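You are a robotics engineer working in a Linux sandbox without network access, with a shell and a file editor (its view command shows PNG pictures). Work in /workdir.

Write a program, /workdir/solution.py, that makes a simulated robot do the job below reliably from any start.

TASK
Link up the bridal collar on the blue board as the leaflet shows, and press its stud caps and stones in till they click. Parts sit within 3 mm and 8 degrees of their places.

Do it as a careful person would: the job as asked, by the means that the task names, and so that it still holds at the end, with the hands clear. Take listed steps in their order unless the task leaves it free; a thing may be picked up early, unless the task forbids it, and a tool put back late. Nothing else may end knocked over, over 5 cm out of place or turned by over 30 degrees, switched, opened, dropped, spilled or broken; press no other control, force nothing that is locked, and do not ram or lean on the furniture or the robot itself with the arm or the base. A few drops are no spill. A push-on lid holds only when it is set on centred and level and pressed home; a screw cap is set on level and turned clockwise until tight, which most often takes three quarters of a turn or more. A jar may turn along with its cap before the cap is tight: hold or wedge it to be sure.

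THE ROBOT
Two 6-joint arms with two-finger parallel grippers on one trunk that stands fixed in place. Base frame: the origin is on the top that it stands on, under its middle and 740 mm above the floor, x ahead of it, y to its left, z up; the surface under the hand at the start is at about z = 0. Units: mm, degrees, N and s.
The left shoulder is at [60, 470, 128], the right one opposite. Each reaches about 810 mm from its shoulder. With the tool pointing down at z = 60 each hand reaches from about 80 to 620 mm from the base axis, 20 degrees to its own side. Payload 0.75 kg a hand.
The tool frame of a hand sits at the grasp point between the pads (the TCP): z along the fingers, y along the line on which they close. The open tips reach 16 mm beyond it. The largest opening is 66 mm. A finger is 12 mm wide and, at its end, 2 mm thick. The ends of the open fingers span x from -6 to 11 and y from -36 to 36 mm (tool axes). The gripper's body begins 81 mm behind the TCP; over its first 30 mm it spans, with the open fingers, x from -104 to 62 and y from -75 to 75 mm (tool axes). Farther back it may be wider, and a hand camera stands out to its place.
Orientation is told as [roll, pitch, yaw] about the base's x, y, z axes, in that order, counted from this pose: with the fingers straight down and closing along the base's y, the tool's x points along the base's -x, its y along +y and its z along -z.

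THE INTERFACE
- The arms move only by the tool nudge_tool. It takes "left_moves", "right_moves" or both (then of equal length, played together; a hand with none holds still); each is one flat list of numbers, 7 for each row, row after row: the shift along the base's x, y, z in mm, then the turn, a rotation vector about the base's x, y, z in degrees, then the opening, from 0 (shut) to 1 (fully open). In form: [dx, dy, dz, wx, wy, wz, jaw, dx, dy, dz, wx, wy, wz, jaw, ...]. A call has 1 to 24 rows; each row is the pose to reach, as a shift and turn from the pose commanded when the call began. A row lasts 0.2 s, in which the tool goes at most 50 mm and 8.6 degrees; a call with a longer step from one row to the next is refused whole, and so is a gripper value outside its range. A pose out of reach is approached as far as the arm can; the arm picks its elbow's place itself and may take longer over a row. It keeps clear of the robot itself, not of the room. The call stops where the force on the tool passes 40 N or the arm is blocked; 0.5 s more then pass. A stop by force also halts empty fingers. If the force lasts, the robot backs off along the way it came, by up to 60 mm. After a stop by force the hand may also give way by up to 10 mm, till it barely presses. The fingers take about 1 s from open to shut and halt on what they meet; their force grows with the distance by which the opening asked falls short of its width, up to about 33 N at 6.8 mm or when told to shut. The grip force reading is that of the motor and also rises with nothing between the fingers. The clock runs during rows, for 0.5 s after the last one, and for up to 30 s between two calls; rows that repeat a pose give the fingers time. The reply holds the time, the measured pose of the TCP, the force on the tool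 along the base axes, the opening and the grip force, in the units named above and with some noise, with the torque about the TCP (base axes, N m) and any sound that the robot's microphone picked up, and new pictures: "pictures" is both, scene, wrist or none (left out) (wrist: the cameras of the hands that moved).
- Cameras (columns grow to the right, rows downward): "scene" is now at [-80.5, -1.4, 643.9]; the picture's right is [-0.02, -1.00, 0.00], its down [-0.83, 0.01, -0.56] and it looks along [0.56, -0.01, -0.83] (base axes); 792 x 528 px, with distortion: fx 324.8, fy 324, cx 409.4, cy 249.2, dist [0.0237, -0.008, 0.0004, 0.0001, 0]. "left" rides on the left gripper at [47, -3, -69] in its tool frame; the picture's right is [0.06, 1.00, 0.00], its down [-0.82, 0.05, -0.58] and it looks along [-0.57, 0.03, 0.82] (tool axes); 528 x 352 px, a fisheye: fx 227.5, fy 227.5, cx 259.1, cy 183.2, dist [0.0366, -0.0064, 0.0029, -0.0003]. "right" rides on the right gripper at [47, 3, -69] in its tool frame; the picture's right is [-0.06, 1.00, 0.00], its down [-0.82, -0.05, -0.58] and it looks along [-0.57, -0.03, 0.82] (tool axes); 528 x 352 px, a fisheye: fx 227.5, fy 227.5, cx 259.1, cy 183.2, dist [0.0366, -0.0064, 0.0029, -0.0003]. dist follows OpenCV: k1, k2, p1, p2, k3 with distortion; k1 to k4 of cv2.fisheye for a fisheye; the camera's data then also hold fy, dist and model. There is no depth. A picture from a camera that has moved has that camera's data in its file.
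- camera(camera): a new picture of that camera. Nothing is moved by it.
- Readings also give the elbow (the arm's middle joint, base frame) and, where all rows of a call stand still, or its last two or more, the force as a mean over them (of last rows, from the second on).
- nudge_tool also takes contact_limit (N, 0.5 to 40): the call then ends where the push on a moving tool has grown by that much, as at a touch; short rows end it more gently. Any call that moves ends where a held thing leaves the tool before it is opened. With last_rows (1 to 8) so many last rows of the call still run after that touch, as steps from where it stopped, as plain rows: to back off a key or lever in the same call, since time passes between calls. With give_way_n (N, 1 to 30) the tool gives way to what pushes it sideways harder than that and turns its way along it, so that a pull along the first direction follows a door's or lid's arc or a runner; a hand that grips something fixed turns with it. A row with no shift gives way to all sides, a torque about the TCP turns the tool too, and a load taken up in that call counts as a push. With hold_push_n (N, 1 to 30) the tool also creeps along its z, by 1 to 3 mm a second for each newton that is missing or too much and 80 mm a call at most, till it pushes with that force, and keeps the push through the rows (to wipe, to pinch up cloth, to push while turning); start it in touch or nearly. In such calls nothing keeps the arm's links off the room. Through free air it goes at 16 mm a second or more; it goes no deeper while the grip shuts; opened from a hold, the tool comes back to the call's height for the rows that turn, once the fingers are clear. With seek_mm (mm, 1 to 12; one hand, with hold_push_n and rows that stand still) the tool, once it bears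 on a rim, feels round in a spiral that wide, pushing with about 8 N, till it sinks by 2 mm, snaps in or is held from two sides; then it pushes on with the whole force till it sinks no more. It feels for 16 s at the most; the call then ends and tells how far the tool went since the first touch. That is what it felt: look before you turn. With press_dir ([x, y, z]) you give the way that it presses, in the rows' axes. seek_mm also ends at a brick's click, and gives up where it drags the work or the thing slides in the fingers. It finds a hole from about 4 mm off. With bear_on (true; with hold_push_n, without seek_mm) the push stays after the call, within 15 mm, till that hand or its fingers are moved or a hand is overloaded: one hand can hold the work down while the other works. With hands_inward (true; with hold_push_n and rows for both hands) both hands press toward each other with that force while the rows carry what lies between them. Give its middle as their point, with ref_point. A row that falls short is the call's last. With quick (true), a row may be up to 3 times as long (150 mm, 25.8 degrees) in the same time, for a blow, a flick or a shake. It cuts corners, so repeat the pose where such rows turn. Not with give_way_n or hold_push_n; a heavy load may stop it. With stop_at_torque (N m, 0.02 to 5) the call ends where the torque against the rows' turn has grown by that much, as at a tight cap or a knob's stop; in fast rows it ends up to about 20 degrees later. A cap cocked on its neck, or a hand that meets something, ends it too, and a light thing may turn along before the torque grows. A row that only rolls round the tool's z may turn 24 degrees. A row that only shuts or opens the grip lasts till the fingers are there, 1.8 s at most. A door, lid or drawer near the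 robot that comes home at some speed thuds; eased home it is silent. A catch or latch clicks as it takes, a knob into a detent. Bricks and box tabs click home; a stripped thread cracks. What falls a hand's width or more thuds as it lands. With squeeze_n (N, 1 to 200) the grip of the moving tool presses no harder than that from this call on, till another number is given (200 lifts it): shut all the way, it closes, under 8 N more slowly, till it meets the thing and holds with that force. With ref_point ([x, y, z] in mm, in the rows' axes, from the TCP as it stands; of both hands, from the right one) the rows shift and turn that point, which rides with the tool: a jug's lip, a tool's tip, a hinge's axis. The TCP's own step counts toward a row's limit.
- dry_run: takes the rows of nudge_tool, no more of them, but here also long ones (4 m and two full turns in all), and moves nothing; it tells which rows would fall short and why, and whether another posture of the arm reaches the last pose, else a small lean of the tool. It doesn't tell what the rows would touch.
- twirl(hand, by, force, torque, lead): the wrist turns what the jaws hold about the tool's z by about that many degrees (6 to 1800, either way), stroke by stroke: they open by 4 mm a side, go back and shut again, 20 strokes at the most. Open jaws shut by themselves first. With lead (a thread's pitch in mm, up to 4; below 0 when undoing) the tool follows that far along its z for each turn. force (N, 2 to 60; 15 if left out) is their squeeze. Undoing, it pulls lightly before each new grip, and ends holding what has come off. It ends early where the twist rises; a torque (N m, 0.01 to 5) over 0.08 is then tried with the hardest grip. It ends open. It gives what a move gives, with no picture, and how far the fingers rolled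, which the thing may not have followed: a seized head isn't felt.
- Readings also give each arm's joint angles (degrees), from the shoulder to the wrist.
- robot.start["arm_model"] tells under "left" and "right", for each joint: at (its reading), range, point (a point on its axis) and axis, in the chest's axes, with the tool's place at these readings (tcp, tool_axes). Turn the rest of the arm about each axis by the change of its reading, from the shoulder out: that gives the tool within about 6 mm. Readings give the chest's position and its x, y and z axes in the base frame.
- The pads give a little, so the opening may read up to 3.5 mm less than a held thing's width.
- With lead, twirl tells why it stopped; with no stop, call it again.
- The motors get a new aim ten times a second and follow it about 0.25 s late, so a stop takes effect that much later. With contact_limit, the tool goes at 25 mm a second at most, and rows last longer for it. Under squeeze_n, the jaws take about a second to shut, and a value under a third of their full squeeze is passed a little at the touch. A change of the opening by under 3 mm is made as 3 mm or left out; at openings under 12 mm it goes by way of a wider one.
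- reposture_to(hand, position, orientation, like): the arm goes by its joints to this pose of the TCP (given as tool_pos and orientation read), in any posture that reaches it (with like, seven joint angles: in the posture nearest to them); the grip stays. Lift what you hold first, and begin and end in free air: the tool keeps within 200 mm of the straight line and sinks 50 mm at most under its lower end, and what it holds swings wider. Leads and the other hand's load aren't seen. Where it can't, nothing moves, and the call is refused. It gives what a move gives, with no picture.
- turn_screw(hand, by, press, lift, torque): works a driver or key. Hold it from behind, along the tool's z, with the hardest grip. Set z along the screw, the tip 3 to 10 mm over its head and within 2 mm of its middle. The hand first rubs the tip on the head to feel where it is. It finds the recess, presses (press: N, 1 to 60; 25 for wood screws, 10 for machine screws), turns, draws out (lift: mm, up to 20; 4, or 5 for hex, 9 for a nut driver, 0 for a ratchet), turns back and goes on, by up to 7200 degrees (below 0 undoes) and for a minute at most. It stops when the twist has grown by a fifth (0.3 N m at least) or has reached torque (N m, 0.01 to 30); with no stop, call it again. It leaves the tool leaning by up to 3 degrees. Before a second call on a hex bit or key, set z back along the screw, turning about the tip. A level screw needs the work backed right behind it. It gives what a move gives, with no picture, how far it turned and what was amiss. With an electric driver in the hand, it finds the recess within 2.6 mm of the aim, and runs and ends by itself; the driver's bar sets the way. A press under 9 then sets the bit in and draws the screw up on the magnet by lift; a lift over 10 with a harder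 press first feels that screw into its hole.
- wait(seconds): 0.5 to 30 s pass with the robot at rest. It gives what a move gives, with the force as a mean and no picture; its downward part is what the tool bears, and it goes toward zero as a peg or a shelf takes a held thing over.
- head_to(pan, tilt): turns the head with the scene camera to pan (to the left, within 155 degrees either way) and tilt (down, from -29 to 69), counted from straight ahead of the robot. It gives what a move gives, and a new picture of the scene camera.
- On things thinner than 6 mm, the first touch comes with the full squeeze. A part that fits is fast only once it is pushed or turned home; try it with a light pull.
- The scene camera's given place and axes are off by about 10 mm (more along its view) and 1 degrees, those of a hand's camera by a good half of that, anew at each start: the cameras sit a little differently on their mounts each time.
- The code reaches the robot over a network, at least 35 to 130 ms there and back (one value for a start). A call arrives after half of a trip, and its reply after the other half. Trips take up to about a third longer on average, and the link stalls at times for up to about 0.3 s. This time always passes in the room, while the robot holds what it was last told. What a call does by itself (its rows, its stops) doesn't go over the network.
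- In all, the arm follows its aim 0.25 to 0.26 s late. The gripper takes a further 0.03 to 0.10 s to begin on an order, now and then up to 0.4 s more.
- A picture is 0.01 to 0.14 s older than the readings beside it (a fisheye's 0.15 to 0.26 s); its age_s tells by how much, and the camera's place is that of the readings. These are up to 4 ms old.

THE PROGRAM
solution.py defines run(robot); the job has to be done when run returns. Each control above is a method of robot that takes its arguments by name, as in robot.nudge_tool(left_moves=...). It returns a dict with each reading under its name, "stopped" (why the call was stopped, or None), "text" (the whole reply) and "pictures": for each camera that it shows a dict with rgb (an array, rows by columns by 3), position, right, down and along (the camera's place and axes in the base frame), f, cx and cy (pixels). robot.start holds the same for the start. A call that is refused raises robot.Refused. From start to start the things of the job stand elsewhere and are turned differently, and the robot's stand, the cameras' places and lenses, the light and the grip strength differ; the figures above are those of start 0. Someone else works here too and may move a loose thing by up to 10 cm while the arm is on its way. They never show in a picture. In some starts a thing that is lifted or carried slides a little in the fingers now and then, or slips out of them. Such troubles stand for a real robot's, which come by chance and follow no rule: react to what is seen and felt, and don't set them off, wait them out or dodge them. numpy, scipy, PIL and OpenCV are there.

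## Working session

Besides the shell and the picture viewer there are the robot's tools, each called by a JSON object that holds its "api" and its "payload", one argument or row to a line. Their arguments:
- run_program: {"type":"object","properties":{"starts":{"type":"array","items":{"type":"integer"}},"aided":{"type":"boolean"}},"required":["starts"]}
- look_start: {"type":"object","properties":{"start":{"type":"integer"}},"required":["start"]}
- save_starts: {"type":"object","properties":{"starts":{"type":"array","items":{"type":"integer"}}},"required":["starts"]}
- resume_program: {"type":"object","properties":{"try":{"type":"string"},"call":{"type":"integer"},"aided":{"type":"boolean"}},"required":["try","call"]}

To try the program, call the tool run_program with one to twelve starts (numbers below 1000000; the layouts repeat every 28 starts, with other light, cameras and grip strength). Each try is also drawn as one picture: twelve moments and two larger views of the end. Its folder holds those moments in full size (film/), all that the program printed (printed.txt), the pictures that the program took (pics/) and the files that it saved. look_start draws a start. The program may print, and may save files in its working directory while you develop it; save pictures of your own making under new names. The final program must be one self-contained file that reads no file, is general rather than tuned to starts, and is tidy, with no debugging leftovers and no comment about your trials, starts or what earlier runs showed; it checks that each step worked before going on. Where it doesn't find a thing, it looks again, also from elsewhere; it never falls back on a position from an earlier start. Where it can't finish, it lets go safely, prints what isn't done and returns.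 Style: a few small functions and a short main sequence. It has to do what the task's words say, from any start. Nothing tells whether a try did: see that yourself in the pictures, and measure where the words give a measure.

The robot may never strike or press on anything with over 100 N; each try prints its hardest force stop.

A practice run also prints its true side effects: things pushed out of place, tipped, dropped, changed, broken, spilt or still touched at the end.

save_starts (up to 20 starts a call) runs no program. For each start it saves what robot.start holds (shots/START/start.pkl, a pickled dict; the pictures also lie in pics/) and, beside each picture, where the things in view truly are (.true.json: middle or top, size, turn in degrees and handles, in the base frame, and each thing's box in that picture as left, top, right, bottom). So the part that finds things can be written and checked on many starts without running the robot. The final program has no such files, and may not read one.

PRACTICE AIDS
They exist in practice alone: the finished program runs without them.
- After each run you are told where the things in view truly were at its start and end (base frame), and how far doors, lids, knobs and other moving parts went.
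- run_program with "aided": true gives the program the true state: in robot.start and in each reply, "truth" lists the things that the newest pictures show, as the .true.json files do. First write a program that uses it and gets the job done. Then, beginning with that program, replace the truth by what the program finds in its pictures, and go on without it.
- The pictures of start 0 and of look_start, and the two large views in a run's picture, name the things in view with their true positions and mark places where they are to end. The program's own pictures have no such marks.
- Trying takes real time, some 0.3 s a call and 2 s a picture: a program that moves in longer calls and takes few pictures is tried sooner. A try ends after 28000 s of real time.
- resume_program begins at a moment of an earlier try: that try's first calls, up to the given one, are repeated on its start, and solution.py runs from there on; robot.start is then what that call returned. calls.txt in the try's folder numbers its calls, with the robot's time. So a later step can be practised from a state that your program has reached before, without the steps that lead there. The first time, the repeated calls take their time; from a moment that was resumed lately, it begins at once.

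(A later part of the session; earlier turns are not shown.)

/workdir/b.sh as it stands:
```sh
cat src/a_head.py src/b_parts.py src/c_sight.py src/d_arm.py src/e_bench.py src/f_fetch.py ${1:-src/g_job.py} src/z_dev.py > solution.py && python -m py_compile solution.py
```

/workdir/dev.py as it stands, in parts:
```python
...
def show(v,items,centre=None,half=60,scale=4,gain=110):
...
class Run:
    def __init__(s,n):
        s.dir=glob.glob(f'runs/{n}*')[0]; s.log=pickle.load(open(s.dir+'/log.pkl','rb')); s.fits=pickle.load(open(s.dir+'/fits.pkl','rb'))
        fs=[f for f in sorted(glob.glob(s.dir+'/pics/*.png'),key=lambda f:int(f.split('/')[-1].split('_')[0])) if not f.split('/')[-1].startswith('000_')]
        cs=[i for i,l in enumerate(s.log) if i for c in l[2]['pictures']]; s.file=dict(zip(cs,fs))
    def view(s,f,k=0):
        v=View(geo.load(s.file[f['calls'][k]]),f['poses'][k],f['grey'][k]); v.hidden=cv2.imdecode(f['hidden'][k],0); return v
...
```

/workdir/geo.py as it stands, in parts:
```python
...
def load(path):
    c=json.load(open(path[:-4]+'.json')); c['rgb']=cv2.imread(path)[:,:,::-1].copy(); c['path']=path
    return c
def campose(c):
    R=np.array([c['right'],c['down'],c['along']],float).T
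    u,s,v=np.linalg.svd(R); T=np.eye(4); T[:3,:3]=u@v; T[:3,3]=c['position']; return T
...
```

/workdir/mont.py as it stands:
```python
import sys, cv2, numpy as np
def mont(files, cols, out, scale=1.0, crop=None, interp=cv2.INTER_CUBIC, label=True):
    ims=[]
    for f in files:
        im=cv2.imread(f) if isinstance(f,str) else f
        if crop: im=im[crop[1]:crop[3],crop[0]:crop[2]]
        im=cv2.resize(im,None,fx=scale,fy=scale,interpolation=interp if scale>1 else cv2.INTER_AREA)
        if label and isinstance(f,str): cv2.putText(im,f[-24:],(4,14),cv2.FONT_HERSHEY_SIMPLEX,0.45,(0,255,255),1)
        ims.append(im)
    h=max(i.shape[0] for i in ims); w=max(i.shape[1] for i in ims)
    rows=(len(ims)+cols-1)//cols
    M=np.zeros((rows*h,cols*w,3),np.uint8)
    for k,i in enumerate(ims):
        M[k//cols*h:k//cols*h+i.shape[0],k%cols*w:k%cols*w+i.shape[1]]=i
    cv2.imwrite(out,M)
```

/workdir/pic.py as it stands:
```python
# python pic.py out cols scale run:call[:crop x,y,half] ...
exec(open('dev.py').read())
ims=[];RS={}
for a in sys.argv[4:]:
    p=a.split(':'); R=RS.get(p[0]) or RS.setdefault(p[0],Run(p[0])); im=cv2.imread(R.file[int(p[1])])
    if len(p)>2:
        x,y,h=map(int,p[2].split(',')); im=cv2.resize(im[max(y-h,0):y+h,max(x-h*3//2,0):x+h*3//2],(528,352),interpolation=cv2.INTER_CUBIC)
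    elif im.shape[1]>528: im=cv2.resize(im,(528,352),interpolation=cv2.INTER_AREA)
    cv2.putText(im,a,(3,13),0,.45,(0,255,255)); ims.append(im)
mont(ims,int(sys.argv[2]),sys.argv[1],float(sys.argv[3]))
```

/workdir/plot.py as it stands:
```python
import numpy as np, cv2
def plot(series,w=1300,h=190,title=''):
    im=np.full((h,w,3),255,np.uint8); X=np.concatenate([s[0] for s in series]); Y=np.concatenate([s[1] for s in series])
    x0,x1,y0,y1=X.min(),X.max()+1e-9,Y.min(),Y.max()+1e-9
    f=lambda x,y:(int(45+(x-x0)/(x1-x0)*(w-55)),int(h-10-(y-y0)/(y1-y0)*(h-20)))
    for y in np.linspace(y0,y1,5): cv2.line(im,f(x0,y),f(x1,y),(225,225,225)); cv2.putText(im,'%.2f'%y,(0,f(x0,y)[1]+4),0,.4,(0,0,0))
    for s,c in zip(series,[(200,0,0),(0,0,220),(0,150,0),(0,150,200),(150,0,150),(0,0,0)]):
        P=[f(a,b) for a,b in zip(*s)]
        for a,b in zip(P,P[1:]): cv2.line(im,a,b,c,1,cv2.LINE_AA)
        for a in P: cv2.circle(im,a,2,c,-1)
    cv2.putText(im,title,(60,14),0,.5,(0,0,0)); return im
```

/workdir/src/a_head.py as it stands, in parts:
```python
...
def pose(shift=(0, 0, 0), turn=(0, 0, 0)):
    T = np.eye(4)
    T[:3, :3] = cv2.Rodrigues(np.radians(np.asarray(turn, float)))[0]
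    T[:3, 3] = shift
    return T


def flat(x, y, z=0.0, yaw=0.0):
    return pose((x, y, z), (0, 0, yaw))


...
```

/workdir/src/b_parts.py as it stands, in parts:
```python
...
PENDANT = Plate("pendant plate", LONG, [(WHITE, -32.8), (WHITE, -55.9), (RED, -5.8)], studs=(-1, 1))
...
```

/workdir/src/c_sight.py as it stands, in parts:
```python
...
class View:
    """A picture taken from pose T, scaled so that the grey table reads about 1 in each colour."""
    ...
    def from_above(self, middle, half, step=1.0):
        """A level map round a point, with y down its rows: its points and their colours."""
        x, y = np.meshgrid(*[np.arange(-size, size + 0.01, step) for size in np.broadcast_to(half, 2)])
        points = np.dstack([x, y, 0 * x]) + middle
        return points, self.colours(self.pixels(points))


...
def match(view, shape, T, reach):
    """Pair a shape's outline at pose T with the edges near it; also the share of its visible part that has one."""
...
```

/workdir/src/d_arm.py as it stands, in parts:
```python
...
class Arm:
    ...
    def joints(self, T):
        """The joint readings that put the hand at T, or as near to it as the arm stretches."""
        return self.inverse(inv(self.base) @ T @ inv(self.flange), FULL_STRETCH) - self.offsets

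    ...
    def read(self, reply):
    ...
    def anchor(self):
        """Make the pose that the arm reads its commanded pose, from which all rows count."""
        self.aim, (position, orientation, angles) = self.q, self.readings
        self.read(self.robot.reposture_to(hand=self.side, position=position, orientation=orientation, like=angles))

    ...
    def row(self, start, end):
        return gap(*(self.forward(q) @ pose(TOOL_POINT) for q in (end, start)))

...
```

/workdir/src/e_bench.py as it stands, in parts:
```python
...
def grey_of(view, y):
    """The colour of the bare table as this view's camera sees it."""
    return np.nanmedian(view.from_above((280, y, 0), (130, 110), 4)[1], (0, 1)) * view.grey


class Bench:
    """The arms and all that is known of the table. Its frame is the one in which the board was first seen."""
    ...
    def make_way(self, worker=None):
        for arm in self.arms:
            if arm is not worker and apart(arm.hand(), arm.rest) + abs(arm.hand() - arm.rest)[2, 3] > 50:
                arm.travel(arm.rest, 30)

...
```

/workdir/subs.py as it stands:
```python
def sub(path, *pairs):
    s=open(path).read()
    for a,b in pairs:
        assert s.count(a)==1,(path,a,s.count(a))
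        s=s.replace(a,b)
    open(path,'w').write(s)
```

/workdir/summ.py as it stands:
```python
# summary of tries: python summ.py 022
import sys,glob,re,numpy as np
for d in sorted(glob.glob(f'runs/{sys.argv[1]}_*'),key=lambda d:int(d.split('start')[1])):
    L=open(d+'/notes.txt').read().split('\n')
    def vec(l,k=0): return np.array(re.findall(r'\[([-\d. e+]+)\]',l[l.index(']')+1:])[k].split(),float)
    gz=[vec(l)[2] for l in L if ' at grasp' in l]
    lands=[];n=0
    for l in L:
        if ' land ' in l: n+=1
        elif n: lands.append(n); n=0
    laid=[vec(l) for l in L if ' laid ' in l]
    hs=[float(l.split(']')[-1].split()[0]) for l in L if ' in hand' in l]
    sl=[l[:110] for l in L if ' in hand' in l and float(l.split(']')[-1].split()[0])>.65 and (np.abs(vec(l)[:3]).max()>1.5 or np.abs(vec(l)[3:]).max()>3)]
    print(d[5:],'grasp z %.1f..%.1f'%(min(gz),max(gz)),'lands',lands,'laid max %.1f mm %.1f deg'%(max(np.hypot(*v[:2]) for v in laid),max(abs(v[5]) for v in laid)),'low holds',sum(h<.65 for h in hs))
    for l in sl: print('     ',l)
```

```bash
cd /workdir && sed -n '/^\[5[2-6][0-9]\]/p' runs/027_start35/notes.txt | grep -v refresh | cut -c1-190 | head -50; grep -E "calibrated" runs/027_start35/notes.txt; echo; grep -vE "calibration|fingers" runs/027_start46/notes.txt | cut -c1-190 | head -70
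```

```text
[520] REPLY t=764.1 ["right hand out of reach, approached as far as the arm can: row 1 (row 1: the arm would meet the robot's body; short by 19.0 mm and 1.0 degrees)"]
[522] REPLY t=765.8 ["right hand out of reach, approached as far as the arm can: row 1 (row 1: the arm would meet the robot's body; short by 18.0 mm and 1.0 degrees)"]
[524] REPLY t=767.4 ["right hand out of reach, approached as far as the arm can: row 1 (row 1: the arm would meet the robot's body; short by 18.0 mm and 1.0 degrees)"]
[526] REPLY t=769.0 ["right hand out of reach, approached as far as the arm can: row 1 (row 1: the arm would meet the robot's body; short by 16.0 mm and 1.0 degrees)"]
[528] REPLY t=770.6 ["right hand out of reach, approached as far as the arm can: row 1 (row 1: the arm would meet the robot's body; short by 17.0 mm and 1.0 degrees)"]
[530] at grasp [ -0.39  -0.48 -15.5   -0.25   0.51  -0.25]
[531] TROUBLE the green stone is not in the fingers
[536] plan green stone right 2.08 lean 0.0 direct
[538] loose green stone [(np.float32(1.15), 184.0, -414.0, 0.0)]
[540] loose green stone [(np.float32(1.2), 183.0, -413.0, 0.0)]
[540] posture green stone 0 56.97 56.97 0.32
[540] measure green stone [ 181.6  -411.87    0.      0.      0.      0.  ] 1.0
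[540] plan green stone right 2.52 lean 0.0 direct
[542] measure green stone [ 181.99 -411.35    0.      0.      0.      0.  ] 0.87
[543] REPLY t=786.9 ["right hand out of reach, approached as far as the arm can: row 1 (row 1: the arm would meet the robot's body; short by 5.0 mm and 0.0 degrees)"]
[545] REPLY t=788.5 ["right hand out of reach, approached as far as the arm can: row 1 (row 1: the arm would meet the robot's body; short by 17.0 mm and 1.0 degrees)"]
[547] REPLY t=790.2 ["right hand out of reach, approached as far as the arm can: row 1 (row 1: the arm would meet the robot's body; short by 16.0 mm and 1.0 degrees)"]
[549] REPLY t=791.8 ["right hand out of reach, approached as far as the arm can: row 1 (row 1: the arm would meet the robot's body; short by 18.0 mm and 1.0 degrees)"]
[551] REPLY t=793.4 ["right hand out of reach, approached as far as the arm can: row 1 (row 1: the arm would meet the robot's body; short by 16.0 mm and 1.0 degrees)"]
[551] TROUBLE it found no way there; nothing moved
[556] plan green stone right 2.52 lean 0.0 direct
[558] loose green stone [(np.float32(1.17), 184.0, -413.0, 0.0)]
[560] loose green stone [(np.float32(1.28), 183.0, -414.0, 0.0)]
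[560] posture green stone 0 55.86 55.86 0.34
[560] measure green stone [ 181.64 -411.64    0.      0.      0.      0.  ] 1.0
[560] plan green stone right 2.34 lean 0.0 direct
[562] measure green stone [ 181.39 -412.07    0.      0.      0.      0.  ] 0.87
[563] REPLY t=807.5 ["right hand out of reach, approached as far as the arm can: row 1 (row 1: the arm would meet the robot's body; short by 5.0 mm and 1.0 degrees)"]
[565] REPLY t=809.1 ["right hand out of reach, approached as far as the arm can: row 1 (row 1: the arm would meet the robot's body; short by 18.0 mm and 1.0 degrees)"]
[567] REPLY t=810.7 ["right hand out of reach, approached as far as the arm can: row 1 (row 1: the arm would meet the robot's body; short by 17.0 mm and 1.0 degrees)"]
[569] REPLY t=812.3 ["right hand out of reach, approached as far as the arm can: row 1 (row 1: the arm would meet the robot's body; short by 17.0 mm and 1.0 degrees)"]
[26] calibrated left [ 1.16 -5.48 -0.48  0.    0.   -1.45] [ 0.   -0.08  0.45  2.86  0.2   0.  ] [-0.46  0.05  0.9  -0.11 -0.15  0.88]
[48] calibrated right [ 1.46 -3.72 -0.1   0.    0.   -0.89] [ 0.    0.15  0.21  0.38 -1.89  0.  ] [-0.34  0.3   1.72  0.13 -0.17  1.56]

[24] calibrated left [ 16.18 -17.98  -2.2    0.     0.     1.43] [ 0.    0.05 -0.62 -6.71  2.13  0.  ] [-0.47 -0.07  1.4  -0.03 -0.22  0.92]
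[46] calibrated right [-12.47 -19.74  -0.1    0.     0.     0.42] [ 0.    0.24 -0.13 -3.44  0.86  0.  ] [-0.76  0.05  1.51  0.22 -0.15  1.48]
[48] loose pendant plate [(np.float64(0.97), 65.0, 96.0, 0.0), (np.float64(0.57), 220.0, 94.0, 0.0), (np.float64(0.55), 194.0, 204.0, 0.0)]
[48] plan pendant plate left 22.5 lean 20.0 relay
[53] loose pendant plate []
[58] loose pendant plate [(np.float64(0.96), 65.0, 96.0, 0.0), (np.float64(0.56), 220.0, 94.0, 0.0), (np.float64(0.55), 194.0, 204.0, 0.0)]
[58] plan pendant plate left 6.71 lean 0.0 relay
[60] loose pendant plate []
[62] loose pendant plate [(np.float64(0.96), 65.0, 96.0, 0.0), (np.float64(0.56), 220.0, 94.0, 0.0), (np.float64(0.56), 194.0, 204.0, 0.0)]
[62] plan pendant plate left 7.01 lean 0.0 relay
[64] loose pendant plate []
[67] loose pendant plate []
[69] loose pendant plate []
[71] loose pendant plate []
[73] loose pendant plate []
[76] loose pendant plate []
[78] loose pendant plate []
[80] loose pendant plate [(np.float64(0.65), 497.0, 251.0, 0.0)]
[80] plan pendant plate left 12.89 lean 10.0 relay
[83] loose pendant plate []
[86] loose pendant plate [(np.float64(0.57), 220.0, 92.0, 0.0)]
[86] plan pendant plate left 6.71 lean 0.0 relay
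[88] loose pendant plate [(np.float64(0.55), 219.0, 92.0, 0.0)]
[88] measure pendant plate [ 219.14   92.25   -0.56   -0.51    1.81 -145.43] 0.55
[91] loose pendant plate []
[94] loose pendant plate []
[94] TROUBLE the pendant plate was not found
[98] loose pendant plate [(np.float64(0.96), 65.0, 96.0, 0.0), (np.float64(0.56), 220.0, 94.0, 0.0), (np.float64(0.55), 194.0, 204.0, 0.0)]
[98] plan pendant plate left 22.58 lean 20.0 relay
[103] loose pendant plate []
[108] loose pendant plate [(np.float64(0.96), 65.0, 96.0, 0.0), (np.float64(0.57), 220.0, 94.0, 0.0), (np.float64(0.55), 194.0, 204.0, 0.0)]
[108] plan pendant plate left 6.71 lean 0.0 relay
[110] loose pendant plate []
[112] loose pendant plate [(np.float64(0.97), 65.0, 96.0, 0.0), (np.float64(0.56), 220.0, 94.0, 0.0), (np.float64(0.56), 194.0, 204.0, 0.0)]
[112] plan pendant plate left 7.01 lean 0.0 relay
[114] loose pendant plate []
[117] loose pendant plate []
[119] loose pendant plate []
[121] loose pendant plate []
[123] loose pendant plate []
[126] loose pendant plate []
[128] loose pendant plate []
[130] loose pendant plate [(np.float64(0.63), 499.0, 250.0, 0.0)]
[130] plan pendant plate left 13.62 lean 10.0 relay
[133] loose pendant plate []
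[136] loose pendant plate [(np.float64(0.56), 220.0, 92.0, 0.0)]
[136] plan pendant plate left 6.71 lean 0.0 relay
[138] loose pendant plate []
[141] loose pendant plate []
[144] loose pendant plate []
[144] TROUBLE the pendant plate was not found
[148] loose pendant plate [(np.float64(0.97), 65.0, 96.0, 0.0), (np.float64(0.56), 220.0, 94.0, 0.0), (np.float64(0.55), 194.0, 204.0, 0.0)]
[148] plan pendant plate left 22.65 lean 20.0 relay
[153] loose pendant plate [(np.float64(0.71), 66.0, 95.0, 0.0)]
[153] measure pendant plate [65.35 94.74  1.92 -1.82  2.31 49.02] 0.8
[153] plan pendant plate left 22.26 lean 18.14 relay
[155] measure pendant plate [65.11 94.39  1.59 -1.86  2.13 49.12] 0.91
[159] at grasp [-0.22 -0.36 -0.83 -0.18 -0.02 -0.26]
[160] in hand pendant plate [ 0.89  0.26 -0.    0.9   0.81  0.26] 0.93 14.7
[162] REPLY t=371.5 ['stopped in row 3 (left hand): the held thing left the tool; the commanded pose is now the measured one']
[162] TROUBLE the left arm was stopped: stopped in row 3 (left hand): the held thing left the tool; the commanded pose is now the measured one
[168] plan pendant plate right 6.31 lean 0.0 direct
[171] loose pendant plate [(np.float64(0.85), 60.0, 67.0, 0.0)]
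[171] measure pendant plate [59.95 67.46  0.58  0.91 -0.06 65.1 ] 0.87
[171] plan pendant plate right 15.23 lean 19.66 direct
[179] measure pendant plate [60.46 66.78  0.91  1.51  0.72 65.43] 0.48
[179] TROUBLE the pendant plate is no longer there
[185] plan pendant plate right 15.4 lean 10.0 direct
[189] loose pendant plate [(np.float64(0.62), 60.0, 67.0, 0.0)]
[189] measure pendant plate [60.03 66.85  1.45  1.65  0.71 65.34] 0.64
```

```bash
cd /workdir && python summ.py 027 2>&1 | cut -c1-220
```

```text
027_start28 grasp z -0.5..2.8 lands [1, 1, 1, 1, 2, 2, 1, 1, 1, 1, 1, 1, 1, 2, 1, 1, 1, 1] laid max 1.0 mm 0.4 deg low holds 6
      [156] in hand link plate [-0.75  0.03 -0.35  0.11  0.38  4.36] 0.98 20.9
027_start35 grasp z -15.5..1.5 lands [1, 1, 1, 2, 1, 2, 1, 1, 1, 1, 2, 1, 2, 1, 1, 1] laid max 1.5 mm 2.0 deg low holds 1
027_start36 grasp z -1.2..1.7 lands [1, 1, 1, 2, 1, 2, 2, 1, 1, 1, 1, 1, 2, 1, 1, 1] laid max 1.4 mm 2.4 deg low holds 0
027_start37 grasp z -1.2..2.7 lands [1, 1, 1, 1, 1, 1, 1, 2, 1, 2, 1, 1, 1, 1, 1, 1, 1] laid max 1.3 mm 0.4 deg low holds 2
027_start38 grasp z -0.9..1.3 lands [2, 1, 1, 2, 1, 1, 1, 1, 1, 1, 2, 1, 1, 1, 1, 1, 2] laid max 1.1 mm 1.4 deg low holds 5
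027_start39 grasp z -0.9..1.5 lands [1, 1, 1, 1, 1, 1, 1, 1, 1, 1, 1, 2, 1, 1, 1, 1, 1] laid max 1.0 mm 0.5 deg low holds 1
027_start40 grasp z -0.1..1.6 lands [2, 1, 1, 2, 1, 1, 1, 1, 1, 1, 2, 1, 2, 1, 1, 1, 2, 1, 1, 1] laid max 1.1 mm 0.8 deg low holds 0
      [64] in hand pendant plate [ 2.08 -0.12  0.8   0.33  0.29 -0.19] 0.84 14.8
027_start42 grasp z -1.0..3.0 lands [2, 1, 1, 1, 2, 2, 2, 2, 2, 2, 1, 1, 1, 2, 1, 2, 1, 1, 2] laid max 1.2 mm 0.3 deg low holds 2
027_start43 grasp z -1.5..1.4 lands [1, 1, 1, 2, 1, 1, 2, 1, 1, 2, 1, 1, 2, 1, 2, 1, 1, 2, 1, 1] laid max 0.9 mm 1.3 deg low holds 3
      [106] in hand right end plate [-0.6  -0.52  0.19 -0.12  0.21 -3.49] 0.82 18.0
027_start44 grasp z -0.8..1.0 lands [1, 1, 1, 1, 1, 1, 2, 1, 1, 1, 1, 2, 2, 1, 1, 1, 1] laid max 1.0 mm 0.6 deg low holds 2
027_start45 grasp z -1.2..1.9 lands [2, 1, 1, 1, 1, 1, 1, 1, 2, 1, 2, 2, 1, 1, 1, 2, 1, 1, 1] laid max 1.9 mm 0.6 deg low holds 1
      [90] in hand right end plate [-0.71  0.26 -0.58  0.8   2.27  3.61] 0.86 17.8
      [153] in hand link plate [-0.34  0.16 -1.88  0.29  0.31  0.75] 0.96 20.4
Traceback (most recent call last):
  File "/workdir/summ.py", line 14, in <module>
    print(d[5:],'grasp z %.1f..%.1f'%(min(gz),max(gz)),'lands',lands,'laid max %.1f mm %.1f deg'%(max(np.hypot(*v[:2]) for v in laid),max(abs(v[5]) for v in laid)),'low holds',sum(h<.65 for h in hs))
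                                                                                                  ~~~^^^^^^^^^^^^^^^^^^^^^^^^^^^^^^^^
ValueError: max() iterable argument is empty
```

```bash
cd /workdir && python - <<'E'
exec(open('dev.py').read())
R=Run('027_start46')
fs=[f for f in R.fits if f['shape']=='pendant plate' and f['calls'][0] in (53,153,155,171,179,189)]
best={}
for f in fs:
    c=f['calls'][0]
    if np.linalg.norm(f['T'][:2,3]-(63,80))<60 and f['share']>=best.get(c,dict(share=-1))['share']: best[c]=f
ims=[]
for c in (53,153,155,171,179,189):
    if c in best: print(c,best[c]['share'],best[c]['grey']); im=show(R.view(best[c]),[(PENDANT,best[c]['T'])],scale=1)
    else: im=cv2.imread(R.file[c])
    cv2.putText(im,str(c),(3,13),0,.45,(0,255,255)); ims.append(im)
mont(ims,3,'v/a.png',1)
E
python pic.py v/b.png 3 1 027_start46:53 027_start46:179 027_start46:189 027_start46:48 027_start35:540 027_start35:542
```

```text
153 0.7972027972027972 [array([202.59, 193.88, 183.25])]
155 0.9052631578947369 [array([202.61, 193.88, 183.25])]
171 0.8741258741258742 [array([169.78, 174.99, 176.97])]
179 0.48 [array([169.79, 175.  , 176.97])]
189 0.6363636363636364 [array([169.8 , 175.  , 176.97])]
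```

View /workdir/v/a.png

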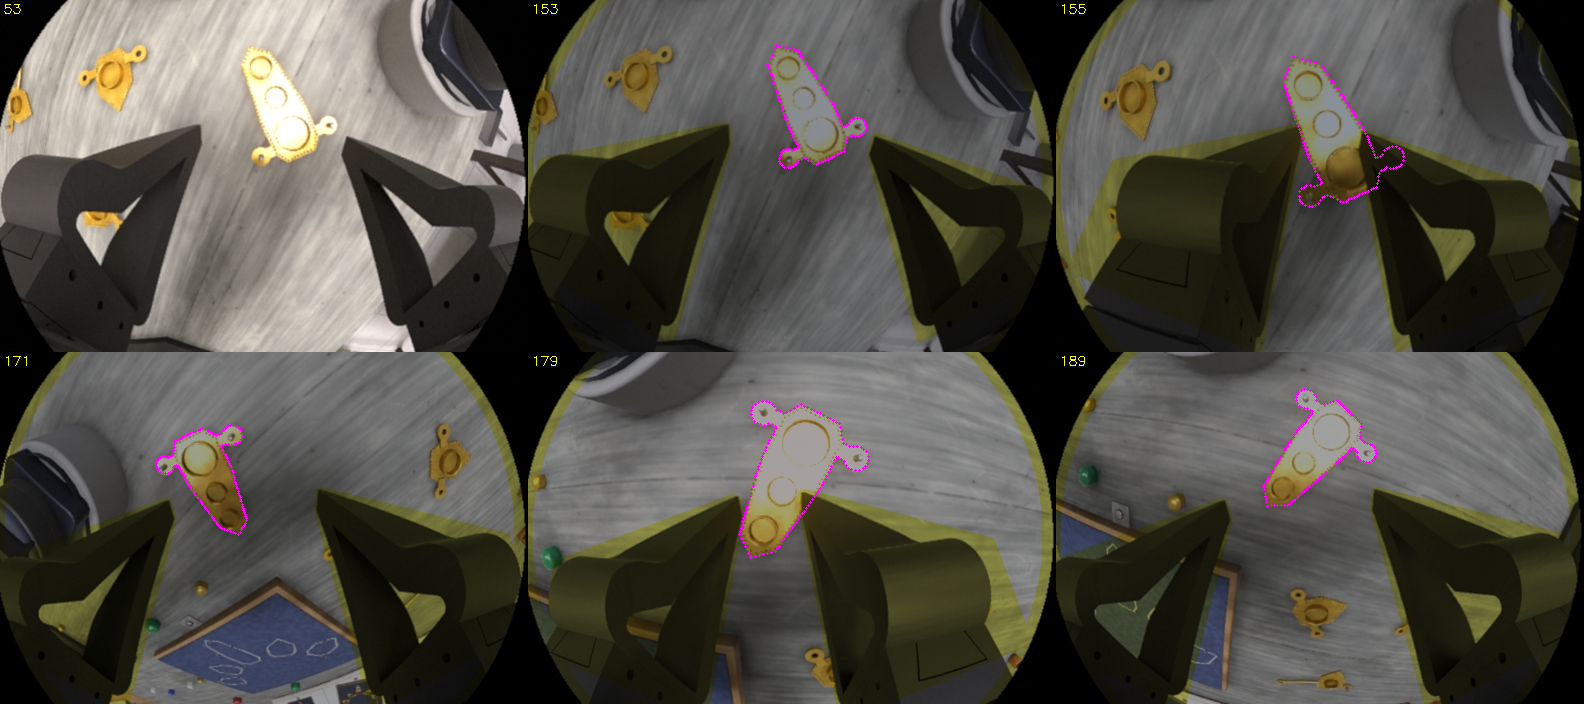

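View /workdir/v/b.png

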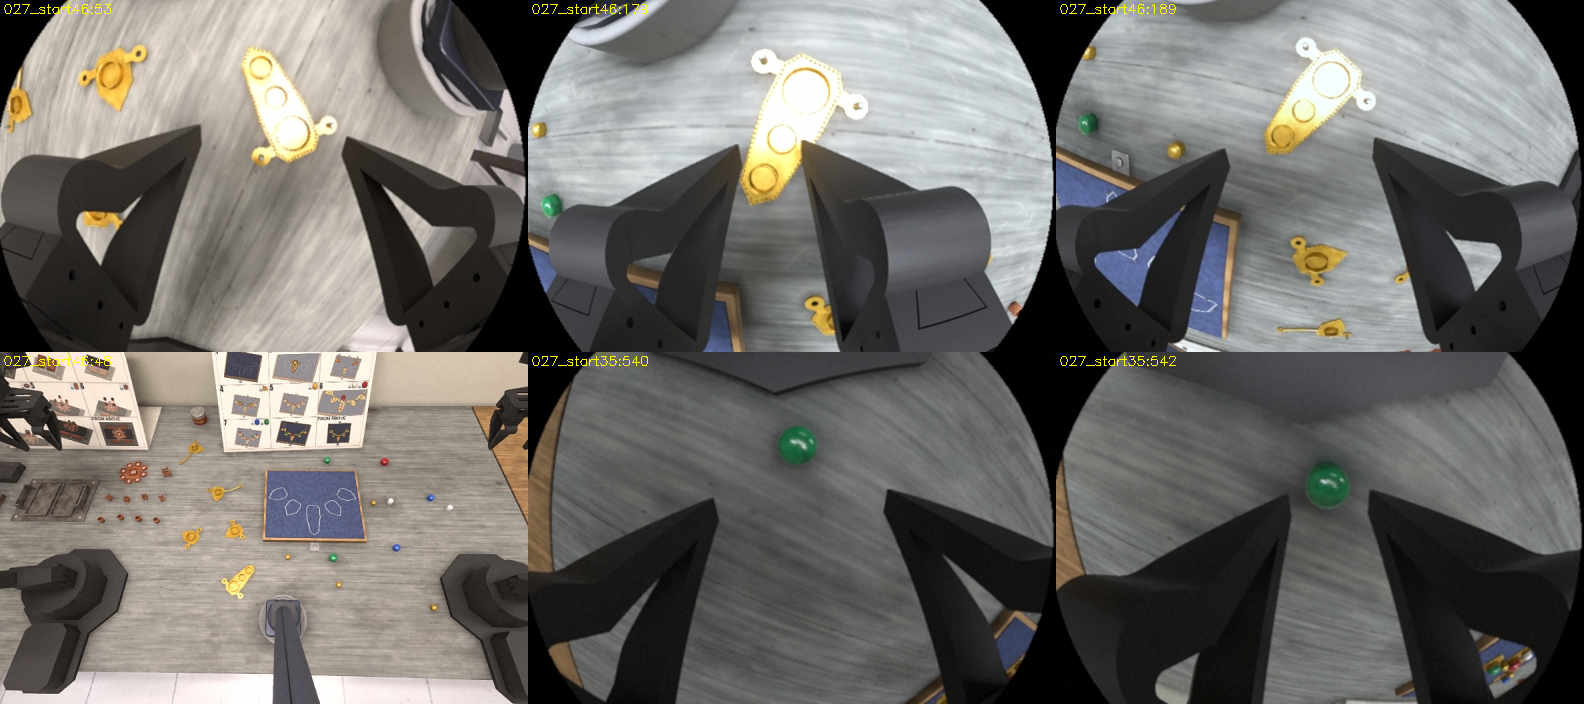

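```bash
cd /workdir && cat > src/x_dry.py <<'E'

def run(robot):
    import re
    bench = Bench(robot)
    bench.make_way()
    for arm in bench.arms:
        arm.anchor()
        sg = -np.sign(arm.shoulder[1])
        for lean, yaw in ((0, 0), (10, 0), (20, 0), (28, 0), (35, 0), (0, 30), (0, 60), (0, 90), (0, 150), (20, 45), (20, 90)):
            if arm.side == 'left' and (lean, yaw) not in ((0, 0), (20, 0), (0, 90)):
                continue
            out = []
            for bearing in range(-70, 121, 10):
                rs = list(range(190, 100, -4))
                Ts = [flat(*arm.shoulder[:2], 0, sg * bearing) @ pose((r, 0, 6 + lean / 15), (0, lean, 0)) @ flat(0, 0, 0, yaw) for r in (260, *rs)]
                rows = [np.r_[arm.row(arm.aim, arm.joints(T)), 0.45] for T in Ts]
                t = robot._r.dry_run(**{arm.side + '_moves': np.ravel(rows).tolist()})['text']
                k = re.search(r'\(row (\d+): (.{12})', t)
                out.append('%4d' % (rs[max(int(k[1]) - 2, 0)] + 4) if k else '  ok')
            print(arm.side[0], '%2d %3d' % (lean, yaw), ''.join(out))
E
sh b.sh src/x_dry.py; for s in 42:329 40:466 28:462 37:366 43:453 38:341; do n=${s%:*}; c=${s#*:}; echo "== $s"; awk -v c=$c '{k=substr($1,2)+0; if (k>=c-14 && k<=c+8) print}' runs/027_start$n/notes.txt | grep -vE "refresh|loose" | cut -c1-150; done
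```

```text
== 42:329
[319] in hand white stone [-0.06 -0.03  0.07  0.   -0.    0.  ] 1.0 11.2
[327] land [0. 0.] [-0.55  2.02  4.    0.58 -0.13 -0.04] [-1.2 -3.8  4. ]
[328] land [0. 0.] [-0.48  2.11  4.01  0.58 -0.03  0.06] [-0.1  5.6 10.4]
[329] REPLY t=513.1 ['the right tool went since the first touch: [1.7, -4.7, -4.3]', 'stopped in row 2 (right hand): it sank and bears again, or is he
[329] land [0. 0.] [ 1.34 -2.33 -0.39  2.19 -0.71  0.06] [-0.8 -1.5  0.7]
== 40:466
[459] in hand blue stone [-0.09  0.05 -0.08 -0.   -0.   -0.  ] 1.0 14.1
[464] land [0. 0.] [ 0.34 -0.08  3.78 -0.23 -0.2   0.06] [ 2.4 -2.   5. ]
[465] land [0. 0.] [ 1.11 -1.13  3.72 -0.44 -0.2  -0.28] [-9.6 14.   1.1]
[466] REPLY t=748.3 ['the left tool went since the first touch: [-1.4, 3.8, -2.5]', 'stopped in row 2 (left hand): it sank and bears again, or is held
[466] land [0. 0.] [ 0.38  1.65  1.17 -2.82 -1.38 -0.95] [-2.6  3.9 -1.1]
[473] bear 4 [-0.18 -0.76  1.99 -0.35 -0.07  0.04] [ 3.  -3.3 10.9] False
[474]   t=759.4 ['heard: snap']
[474] bear 11 [-0.37  0.05  0.88 -0.26 -0.03  0.05] [ 4.1 -8.1 17.5] True
== 28:462
[452] in hand blue stone [-0.17  0.42 -0.06  0.   -0.    0.  ] 0.53 14.1
[458] in hand blue stone [ 0.17  0.07  0.01 -0.    0.   -0.  ] 0.93 14.1
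[460] land [0. 0.] [-0.86 -1.39  4.97 -0.23  0.16  0.08] [-2.5 -1.8 14.8]
[461] land [0. 0.] [-0.83 -0.81  4.66 -0.01  0.13 -0.03] [-3.3 -2.  15.7]
[462] REPLY t=693.5 ['the right tool went since the first touch: [1.3, 1.7, -4.3]', 'stopped in row 2 (right hand): it sank and bears again, or is hel
[462] land [0. 0.] [-0.14  0.6   0.56 -0.67  0.86 -0.13] [0.  0.3 5.1]
[467]   t=699.7 ['heard: snap']
[467] bear 4 [-0.72  0.84  0.84  0.28 -0.68  0.33] [-0.7  0.6 17.3] True
[468] bear 11 [-0.79  0.87  0.83  0.41 -0.75  0.32] [ 2.   2.9 20.6] True
== 37:366
[352] measure white stone [ 444.01 -352.69    0.      0.      0.      0.  ] 1.0
[352] plan white stone right 0.53 lean 0.0 direct
[355] measure white stone [ 444.06 -352.97    0.      0.      0.      0.  ] 1.0
[358] at grasp [-0.27  0.57  1.26 -0.01 -0.14 -0.12]
[359] in hand white stone [ 0.03 -0.15  0.08  0.   -0.   -0.  ] 1.0 11.5
[362] in hand white stone [-0.01 -0.05  0.08  0.    0.    0.  ] 1.0 11.5
[364] land [0. 0.] [ 1.2   1.01  4.01  0.12 -0.25  0.2 ] [ 0.3  2.4 14.1]
[365] land [0. 0.] [ 1.1   1.13  3.82  0.42 -0.24  0.1 ] [-0.3  0.8 16.3]
[366] REPLY t=582.1 ['the right tool went since the first touch: [-0.9, -2.5, -2.7]', 'stopped in row 2 (right hand): it sank and bears again, or is h
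[366] land [0. 0.] [ 0.11 -0.72  1.18  2.11  0.12 -0.61] [-0.1 -0.4 -0.5]
[374] bear 4 [ 0.41  1.13  0.99  0.02 -0.02  0.29] [-0.2  0.7  8. ] False
== 43:453
[439] in hand blue stone [ 0.2   0.15 -0.03 -0.    0.    0.  ] 0.93 13.9
[444] in hand blue stone [-0.17  0.   -0.01  0.    0.    0.  ] 0.57 13.9
[446] in hand blue stone [-0.17 -0.05 -0.    0.    0.   -0.  ] 0.57 13.9
[451] land [0. 0.] [-0.18  1.09  2.71  0.05  0.08  0.03] [0.8 2.5 2.3]
[452] land [0. 0.] [ 0.47  0.71  2.87  0.39 -0.1   0.19] [ 4.7 14.4  0.7]
[453] REPLY t=727.8 ['the right tool went since the first touch: [-0.8, -1.9, -1.1]', 'heard: snap', 'stopped in row 2 (right hand): it sank and bears
[453] land [0. 0.] [ 0.26  0.4   1.44  4.16 -1.46  0.91] [0.2 1.6 3.1]
[459] bear 4 [ 0.4   0.51  0.2   0.22 -0.3  -0.16] [ 3.4  6.9 16.9] True
[460] bear 11 [ 0.41  0.55  0.17  0.39 -0.4  -0.13] [ 1.2  2.  18.2] True
== 38:341
[331] in hand white stone [ 0.01  0.04 -0.   -0.   -0.   -0.  ] 0.62 11.2
[334] in hand white stone [-0.04 -0.03 -0.01 -0.   -0.    0.  ] 0.92 11.2
[339] land [0. 0.] [-0.37 -0.68  3.92 -0.19 -0.04 -0.09] [-0.1 -1.8  2.8]
[340] land [0. 0.] [-0.37 -0.9   2.82 -0.19 -0.04  0.11] [-0.2 -2.8  2.3]
[341] REPLY t=548.9 ['the left tool went since the first touch: [1.4, -0.4, 0.0]']
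[342] land [0. 0.] [ 0.74 -0.85  2.07  0.04  0.75 -0.79] [-0.6  2.6  9.1]
[347] bear 4 [-1.   -0.15  2.26 -0.24 -0.18 -0.11] [-0.6 -1.9  9.7] False
[348] bear 11 [-0.7  -0.68  1.76 -0.34 -0.17 -0.11] [ 0.1 -2.2 14.3] False
[349]   t=558.5 ['heard: snap']
[349] bear 16 [-1.   -0.45  1.06 -0.24 -0.18 -0.11] [-1.7  4.7 17.1] True
```

{"api": "run_program", "payload": {
  "starts": [1],
  "aided": true
}}

```text
start 1: the program ran to its end; ended at 42 s after 284 calls; force stops 0; side effects: none; picture: runs/028_start1/film.png
truly, at the start (base frame, mm): long pendant plate middle [220.0, 197.0, 6.0], turned -148.0 degrees; left end plate middle [428.0, 313.0, 5.0], turned 163.0 degrees; right end plate middle [344.0, 181.0, 5.0], turned -86.0 degrees; link plate middle [116.0, 322.0, 4.0], turned 134.0 degrees; link plate middle [295.0, 315.0, 4.0], turned 77.0 degrees; stud cap middle [396.0, 43.0, 6.0], turned 116.0 degrees; stud cap middle [294.0, -386.0, 6.0], turned 29.0 degrees; stud cap middle [204.0, -455.0, 6.0], turned -76.0 degrees; stud cap middle [285.0, -262.0, 6.0], turned 41.0 degrees; red cabochon middle [190.0, -292.0, 8.0], turned 132.0 degrees; white cabochon middle [392.0, -131.0, 7.0], turned 101.0 degrees; white cabochon middle [392.0, -233.0, 7.0], turned 54.0 degrees; green cabochon middle [404.0, -300.0, 8.0], turned 71.0 degrees; green cabochon middle [256.0, -211.0, 8.0], turned 42.0 degrees; blue cabochon middle [263.0, -327.0, 8.0], turned -10.0 degrees; blue cabochon middle [331.0, -216.0, 8.0], turned 89.0 degrees
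truly, at the end (base frame, mm): long pendant plate middle [220.0, 197.0, 6.0], turned -148.0 degrees; left end plate middle [428.0, 313.0, 5.0], turned 163.0 degrees; right end plate middle [344.0, 181.0, 5.0], turned -86.0 degrees; link plate middle [116.0, 322.0, 4.0], turned 134.0 degrees; link plate middle [295.0, 315.0, 4.0], turned 77.0 degrees; stud cap middle [396.0, 43.0, 6.0], turned 116.0 degrees; stud cap middle [294.0, -386.0, 6.0], turned 29.0 degrees; stud cap middle [204.0, -455.0, 6.0], turned -76.0 degrees; stud cap middle [285.0, -262.0, 6.0], turned 41.0 degrees; red cabochon middle [190.0, -292.0, 8.0], turned 132.0 degrees; white cabochon middle [392.0, -131.0, 7.0], turned 101.0 degrees; white cabochon middle [392.0, -233.0, 7.0], turned 54.0 degrees; green cabochon middle [404.0, -300.0, 8.0], turned 71.0 degrees; green cabochon middle [256.0, -211.0, 8.0], turned 42.0 degrees; blue cabochon middle [263.0, -327.0, 8.0], turned -10.0 degrees; blue cabochon middle [331.0, -216.0, 8.0], turned 89.0 degrees
l  0   0  130 134 134 134 130 134 138 134 134 134 130 130 134 134 134 130 134 134 130 130
l 20   0  106 114 114 114 110 114 114 110 114 114 110 110 114 114 110 106 110 110 110 110
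l  0  90  166 170 174 178 178 178 174 170 170 174 178 178 174 174 170 166 170 174 174 194
r  0   0  130 134 134 134 130 134 138 134 134 134 130 134 134 134 130 130 130 130 130 130
r 10   0  118 122 122 122 118 122 122 122 122 122 118 118 122 122 118 118 118 118 118 118
r 20   0  110 114 114 114 110 114 114 110 114 114 110 110 114 114 110 106 110 110 106 106
r 28   0  106 110 110 110 106 110 110 106 110 110 106 106 110 110 106  ok 106 106 106 106
r 35   0   ok 106 106 106 106 106 106 106 106 106 106 106 106 106  ok  ok  ok 194  ok  ok
r  0  30  158 162 162 162 158 150 154 158 162 162 158 154 150 146 154 154 158 158 154 150
r  0  60  166 174 178 182 182 178 174 170 174 178 182 178 178 170 162 170 174 178 178 178
r  0  90  166 170 174 178 178 178 174 170 174 174 178 178 174 174 170 166 170 194 194 194
r  0 150  158 150 150 158 162 166 166 166 162 154 158 194 194 194 194 194 194 194 194 194
r 20  45  142 146 150 150 146 142 138 142 146 146 146 142 138 130 134 142 142 146 146 142
r 20  90  142 146 150 154 154 154 150 146 150 150 150 154 150 150 142 142 194 194 194 194
cpu 3.4
```

```bash
cd /workdir && cat > t12.py <<'E'
exec(open('dev.py').read())
import re
for d in sorted(glob.glob('runs/02[1267]_*')):
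    R=Run(d[5:]+'/' if 0 else d[5:]) if len(glob.glob(d+'*'))==1 else None
    if R is None:
        R=Run.__new__(Run); R.fits=pickle.load(open(d+'/fits.pkl','rb')); R.log=pickle.load(open(d+'/log.pkl','rb'))
    g={}
    for f in R.fits:
        c=f['calls'][0]; cam=list(R.log[c][2]['pictures'])[0]; g[cam]=f['grey'][0]
    N=open(d+'/notes.txt').read().split('\n'); out=[]
    for name in ('white stone','stud cap','green stone','blue stone','red stone'):
        s={}
        for l in N:
            m=re.match(r'\[(\d+)\] loose '+name+r' \[\((?:np.float\d+\()?([\d.]+)',l)
            if m: s.setdefault(list(R.log[int(m[1])][2]['pictures'])[0][0]=='s',[]).append(float(m[2]))
        out.append(name[:2]+' '+'/'.join('%.2f'%min(s[k]) if k in s else ' -  ' for k in (True,False)))
    print('%-12s'%d[5:],' '.join('%s%3d'%(k[0],g[k].max()) for k in sorted(g)),' '.join(out))
E
python t12.py; python - <<'E'
exec(open('/workdir/dev.py').read())
exec(open('/workdir/src/e_bench.py').read())
for d in sorted(glob.glob('/workdir/shots/*'),key=lambda d:int(d.split('/')[-1])):
    c=geo.load(d+'/pics/000_scene.png'); print(d.split('/')[-1],int(grey_of(View(c,geo.campose(c)),-330).max()),end='; ')
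E
```

```text
021_start3   l124 r102 s120 wh 1.11/0.92 st 1.32/1.20 gr 1.33/1.22 bl 1.30/1.31 re 1.23/1.23
021_start4   l160 r119 s130 wh 1.03/0.84 st 0.97/1.25 gr 1.09/1.33 bl 1.25/0.60 re 1.19/1.10
022_start1   l146 r134 s119 wh 1.18/0.91 st 1.16/1.09 gr 1.23/1.27 bl 1.48/0.63 re 1.29/1.18
022_start13  l150 r143 s124 wh 1.06/0.82 st 1.06/1.23 gr 1.30/1.27 bl 1.41/0.64 re 1.22/0.78
022_start21  l152 r149 s149 wh  -  / -   st 0.81/1.10 gr  -  / -   bl  -  / -   re  -  / -  
022_start23  l144 r154 s122 wh 0.88/0.68 st 1.08/1.14 gr 1.04/1.17 bl 1.38/0.67 re 1.09/0.68
022_start26  l128 r 98 s104 wh  -  / -   st 1.23/0.85 gr  -  / -   bl  -  / -   re  -  / -  
022_start27  l137 r112 s102 wh  -  / -   st  -  / -   gr  -  / -   bl  -  / -   re  -  / -  
022_start5   l119 r134 s106 wh 1.27/0.95 st 1.31/1.50 gr  -  / -   bl  -  / -   re 1.25/0.82
022_start6   l118 r133 s108 wh 1.12/0.84 st 1.25/1.22 gr 1.17/1.23 bl 1.51/0.59 re 1.07/1.10
026_start21  l152 r129 s150 wh 0.80/0.72 st 1.02/1.10 gr  -  / -   bl  -  / -   re  -  / -  
026_start27  l137 r111 s102 wh  -  / -   st 1.30/0.85 gr  -  / -   bl  -  / -   re  -  / -  
026_start3   l123 r109 s120 wh  -  / -   st 1.30/0.58 gr  -  / -   bl  -  / -   re  -  / -  
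026_start6   l118 r133 s108 wh  -  / -   st 1.24/0.72 gr  -  / -   bl  -  / -   re  -  / -  
027_start28  l133 r158 s149 wh 0.75/0.75 st 0.94/1.11 gr 1.19/1.18 bl 1.27/0.72 re 1.11/0.98
027_start35  l128 r114 s113 wh 1.27/0.91 st 1.20/1.43 gr 1.27/1.10 bl 1.35/0.74 re 1.21/1.01
027_start36  l165 r111 s129 wh 1.09/0.93 st 1.23/1.49 gr 1.26/1.11 bl 1.31/1.07 re 1.10/1.25
027_start37  l133 r128 s114 wh 1.13/0.87 st 1.14/1.44 gr 1.30/1.27 bl 1.30/0.61 re 1.11/1.19
027_start38  l150 r144 s134 wh 0.93/0.63 st 1.11/1.20 gr 1.13/1.14 bl 1.48/1.25 re 1.27/1.12
027_start39  l155 r121 s115 wh 1.13/1.02 st 0.94/1.26 gr 1.11/1.23 bl 1.32/1.32 re 1.10/1.00
027_start40  l130 r134 s118 wh 1.18/0.96 st 1.08/1.15 gr 1.20/1.08 bl 1.33/1.14 re 1.13/1.23
027_start42  l143 r114 s112 wh 1.12/0.73 st 1.14/1.34 gr 1.35/0.96 bl 1.46/0.58 re 1.30/1.10
027_start43  l143 r125 s118 wh 1.17/0.77 st 1.26/1.04 gr 1.19/0.84 bl 1.37/1.39 re 1.15/1.05
027_start44  l177 r146 s150 wh 0.74/0.68 st 1.00/1.08 gr 1.08/0.99 bl 1.28/1.35 re 1.07/1.02
027_start45  l130 r110 s123 wh 1.14/1.06 st 1.10/1.51 gr 1.11/1.49 bl 1.38/0.74 re 1.22/1.24
027_start46  l202 r176 s158 wh  -  / -   st  -  / -   gr  -  / -   bl  -  / -   re  -  / -  
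0 103; 1 121; 2 130; 3 121; 4 131; 5 107; 6 109; 7 157; 8 126; 9 119; 10 107; 11 121; 12 109; 13 123; 14 118; 15 141; 16 139; 17 137; 18 127; 19 132; 20 107; 21 149; 22 128; 23 121; 24 132; 25 117; 26 104; 27 102; 
```

```bash
cd /workdir && python - <<'E'
from subs import sub
sub('dev.py',("s.dir=glob.glob(f'runs/{n}*')[0];","s.dir=min(glob.glob(f'runs/{n}*'),key=len);"))
E
cat > t13.py <<'E'
exec(open('dev.py').read())
import warnings; warnings.simplefilter('ignore')
for d in sorted(glob.glob('runs/02[1267]_*')):
    R=Run(d[5:]); seen=set()
    for f in R.fits:
        if f['shape']=='blue stone' and f['by']=='measure' and f['share']>.6:
            c=f['calls'][0]
            if R.log[c][2]['pictures'] and (f['T'][2,3]>8) not in seen:
                seen.add(f['T'][2,3]>8)
                v=R.view(f); pts,col=v.from_above(f['T'][:3,3]+(0,0,10),25,1); r=np.linalg.norm(pts[...,:2]-f['T'][:2,3],axis=-1)
                print(d[5:],c,f['T'][2,3],np.nanmean(col[r<6],0),np.nanmedian(col[abs(r-19)<2],0),round(f['share'],2))
E
python t13.py | sort -k3,3 | cut -c1-120
```

```text
021_start3 361 0.0 [0.63 0.88 1.64] [1.09 1.1  1.11] 0.95
021_start4 445 0.0 [0.58 0.8  1.5 ] [0.99 0.99 1.  ] 0.92
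022_start1 385 0.0 [0.58 0.81 1.53] [0.97 0.97 0.97] 0.93
022_start13 398 0.0 [0.54 0.75 1.42] [0.84 0.84 0.84] 0.97
022_start23 385 0.0 [0.52 0.74 1.37] [0.75 0.74 0.75] 0.68
022_start6 360 0.0 [0.47 0.66 1.27] [0.78 0.78 0.79] 0.7
027_start28 421 0.0 [0.45 0.62 1.18] [0.68 0.68 0.67] 0.98
027_start35 405 0.0 [0.56 0.78 1.48] [0.94 0.94 0.95] 0.97
027_start36 393 0.0 [0.51 0.73 1.42] [0.87 0.88 0.89] 0.98
027_start37 438 0.0 [0.54 0.77 1.47] [0.92 0.92 0.93] 0.97
027_start38 379 0.0 [0.53 0.71 1.32] [0.83 0.83 0.83] 0.75
027_start39 396 0.0 [0.49 0.69 1.33] [0.82 0.82 0.84] 1.0
027_start40 422 0.0 [0.52 0.72 1.37] [0.81 0.82 0.82] 0.78
027_start42 398 0.0 [0.47 0.65 1.24] [0.79 0.79 0.79] 0.95
027_start43 407 0.0 [0.48 0.69 1.35] [0.91 0.91 0.91] 0.92
027_start44 377 0.0 [0.55 0.76 1.41] [0.96 0.96 0.95] 0.97
027_start45 425 0.0 [0.55 0.77 1.49] [0.91 0.91 0.92] 0.98
021_start4 482 16.0 [0.47 0.64 1.17] [0.39 0.44 0.63] 0.98
022_start1 421 16.0 [0.46 0.63 1.18] [0.38 0.43 0.63] 0.82
022_start13 438 16.0 [0.45 0.64 1.2 ] [0.39 0.44 0.65] 1.0
022_start23 406 16.0 [0.42 0.6  1.14] [0.39 0.44 0.64] 1.0
022_start6 398 16.0 [0.39 0.54 1.07] [0.33 0.38 0.57] 0.98
027_start28 438 16.0 [0.47 0.65 1.21] [0.4  0.45 0.64] 0.85
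027_start35 452 16.0 [0.46 0.65 1.25] [0.38 0.44 0.65] 1.0
027_start37 483 16.0 [0.43 0.61 1.16] [0.42 0.48 0.62] 0.95
027_start42 446 16.0 [0.39 0.53 1.02] [0.31 0.36 0.53] 1.0
027_start45 476 16.0 [0.48 0.66 1.24] [0.39 0.45 0.63] 1.0
```

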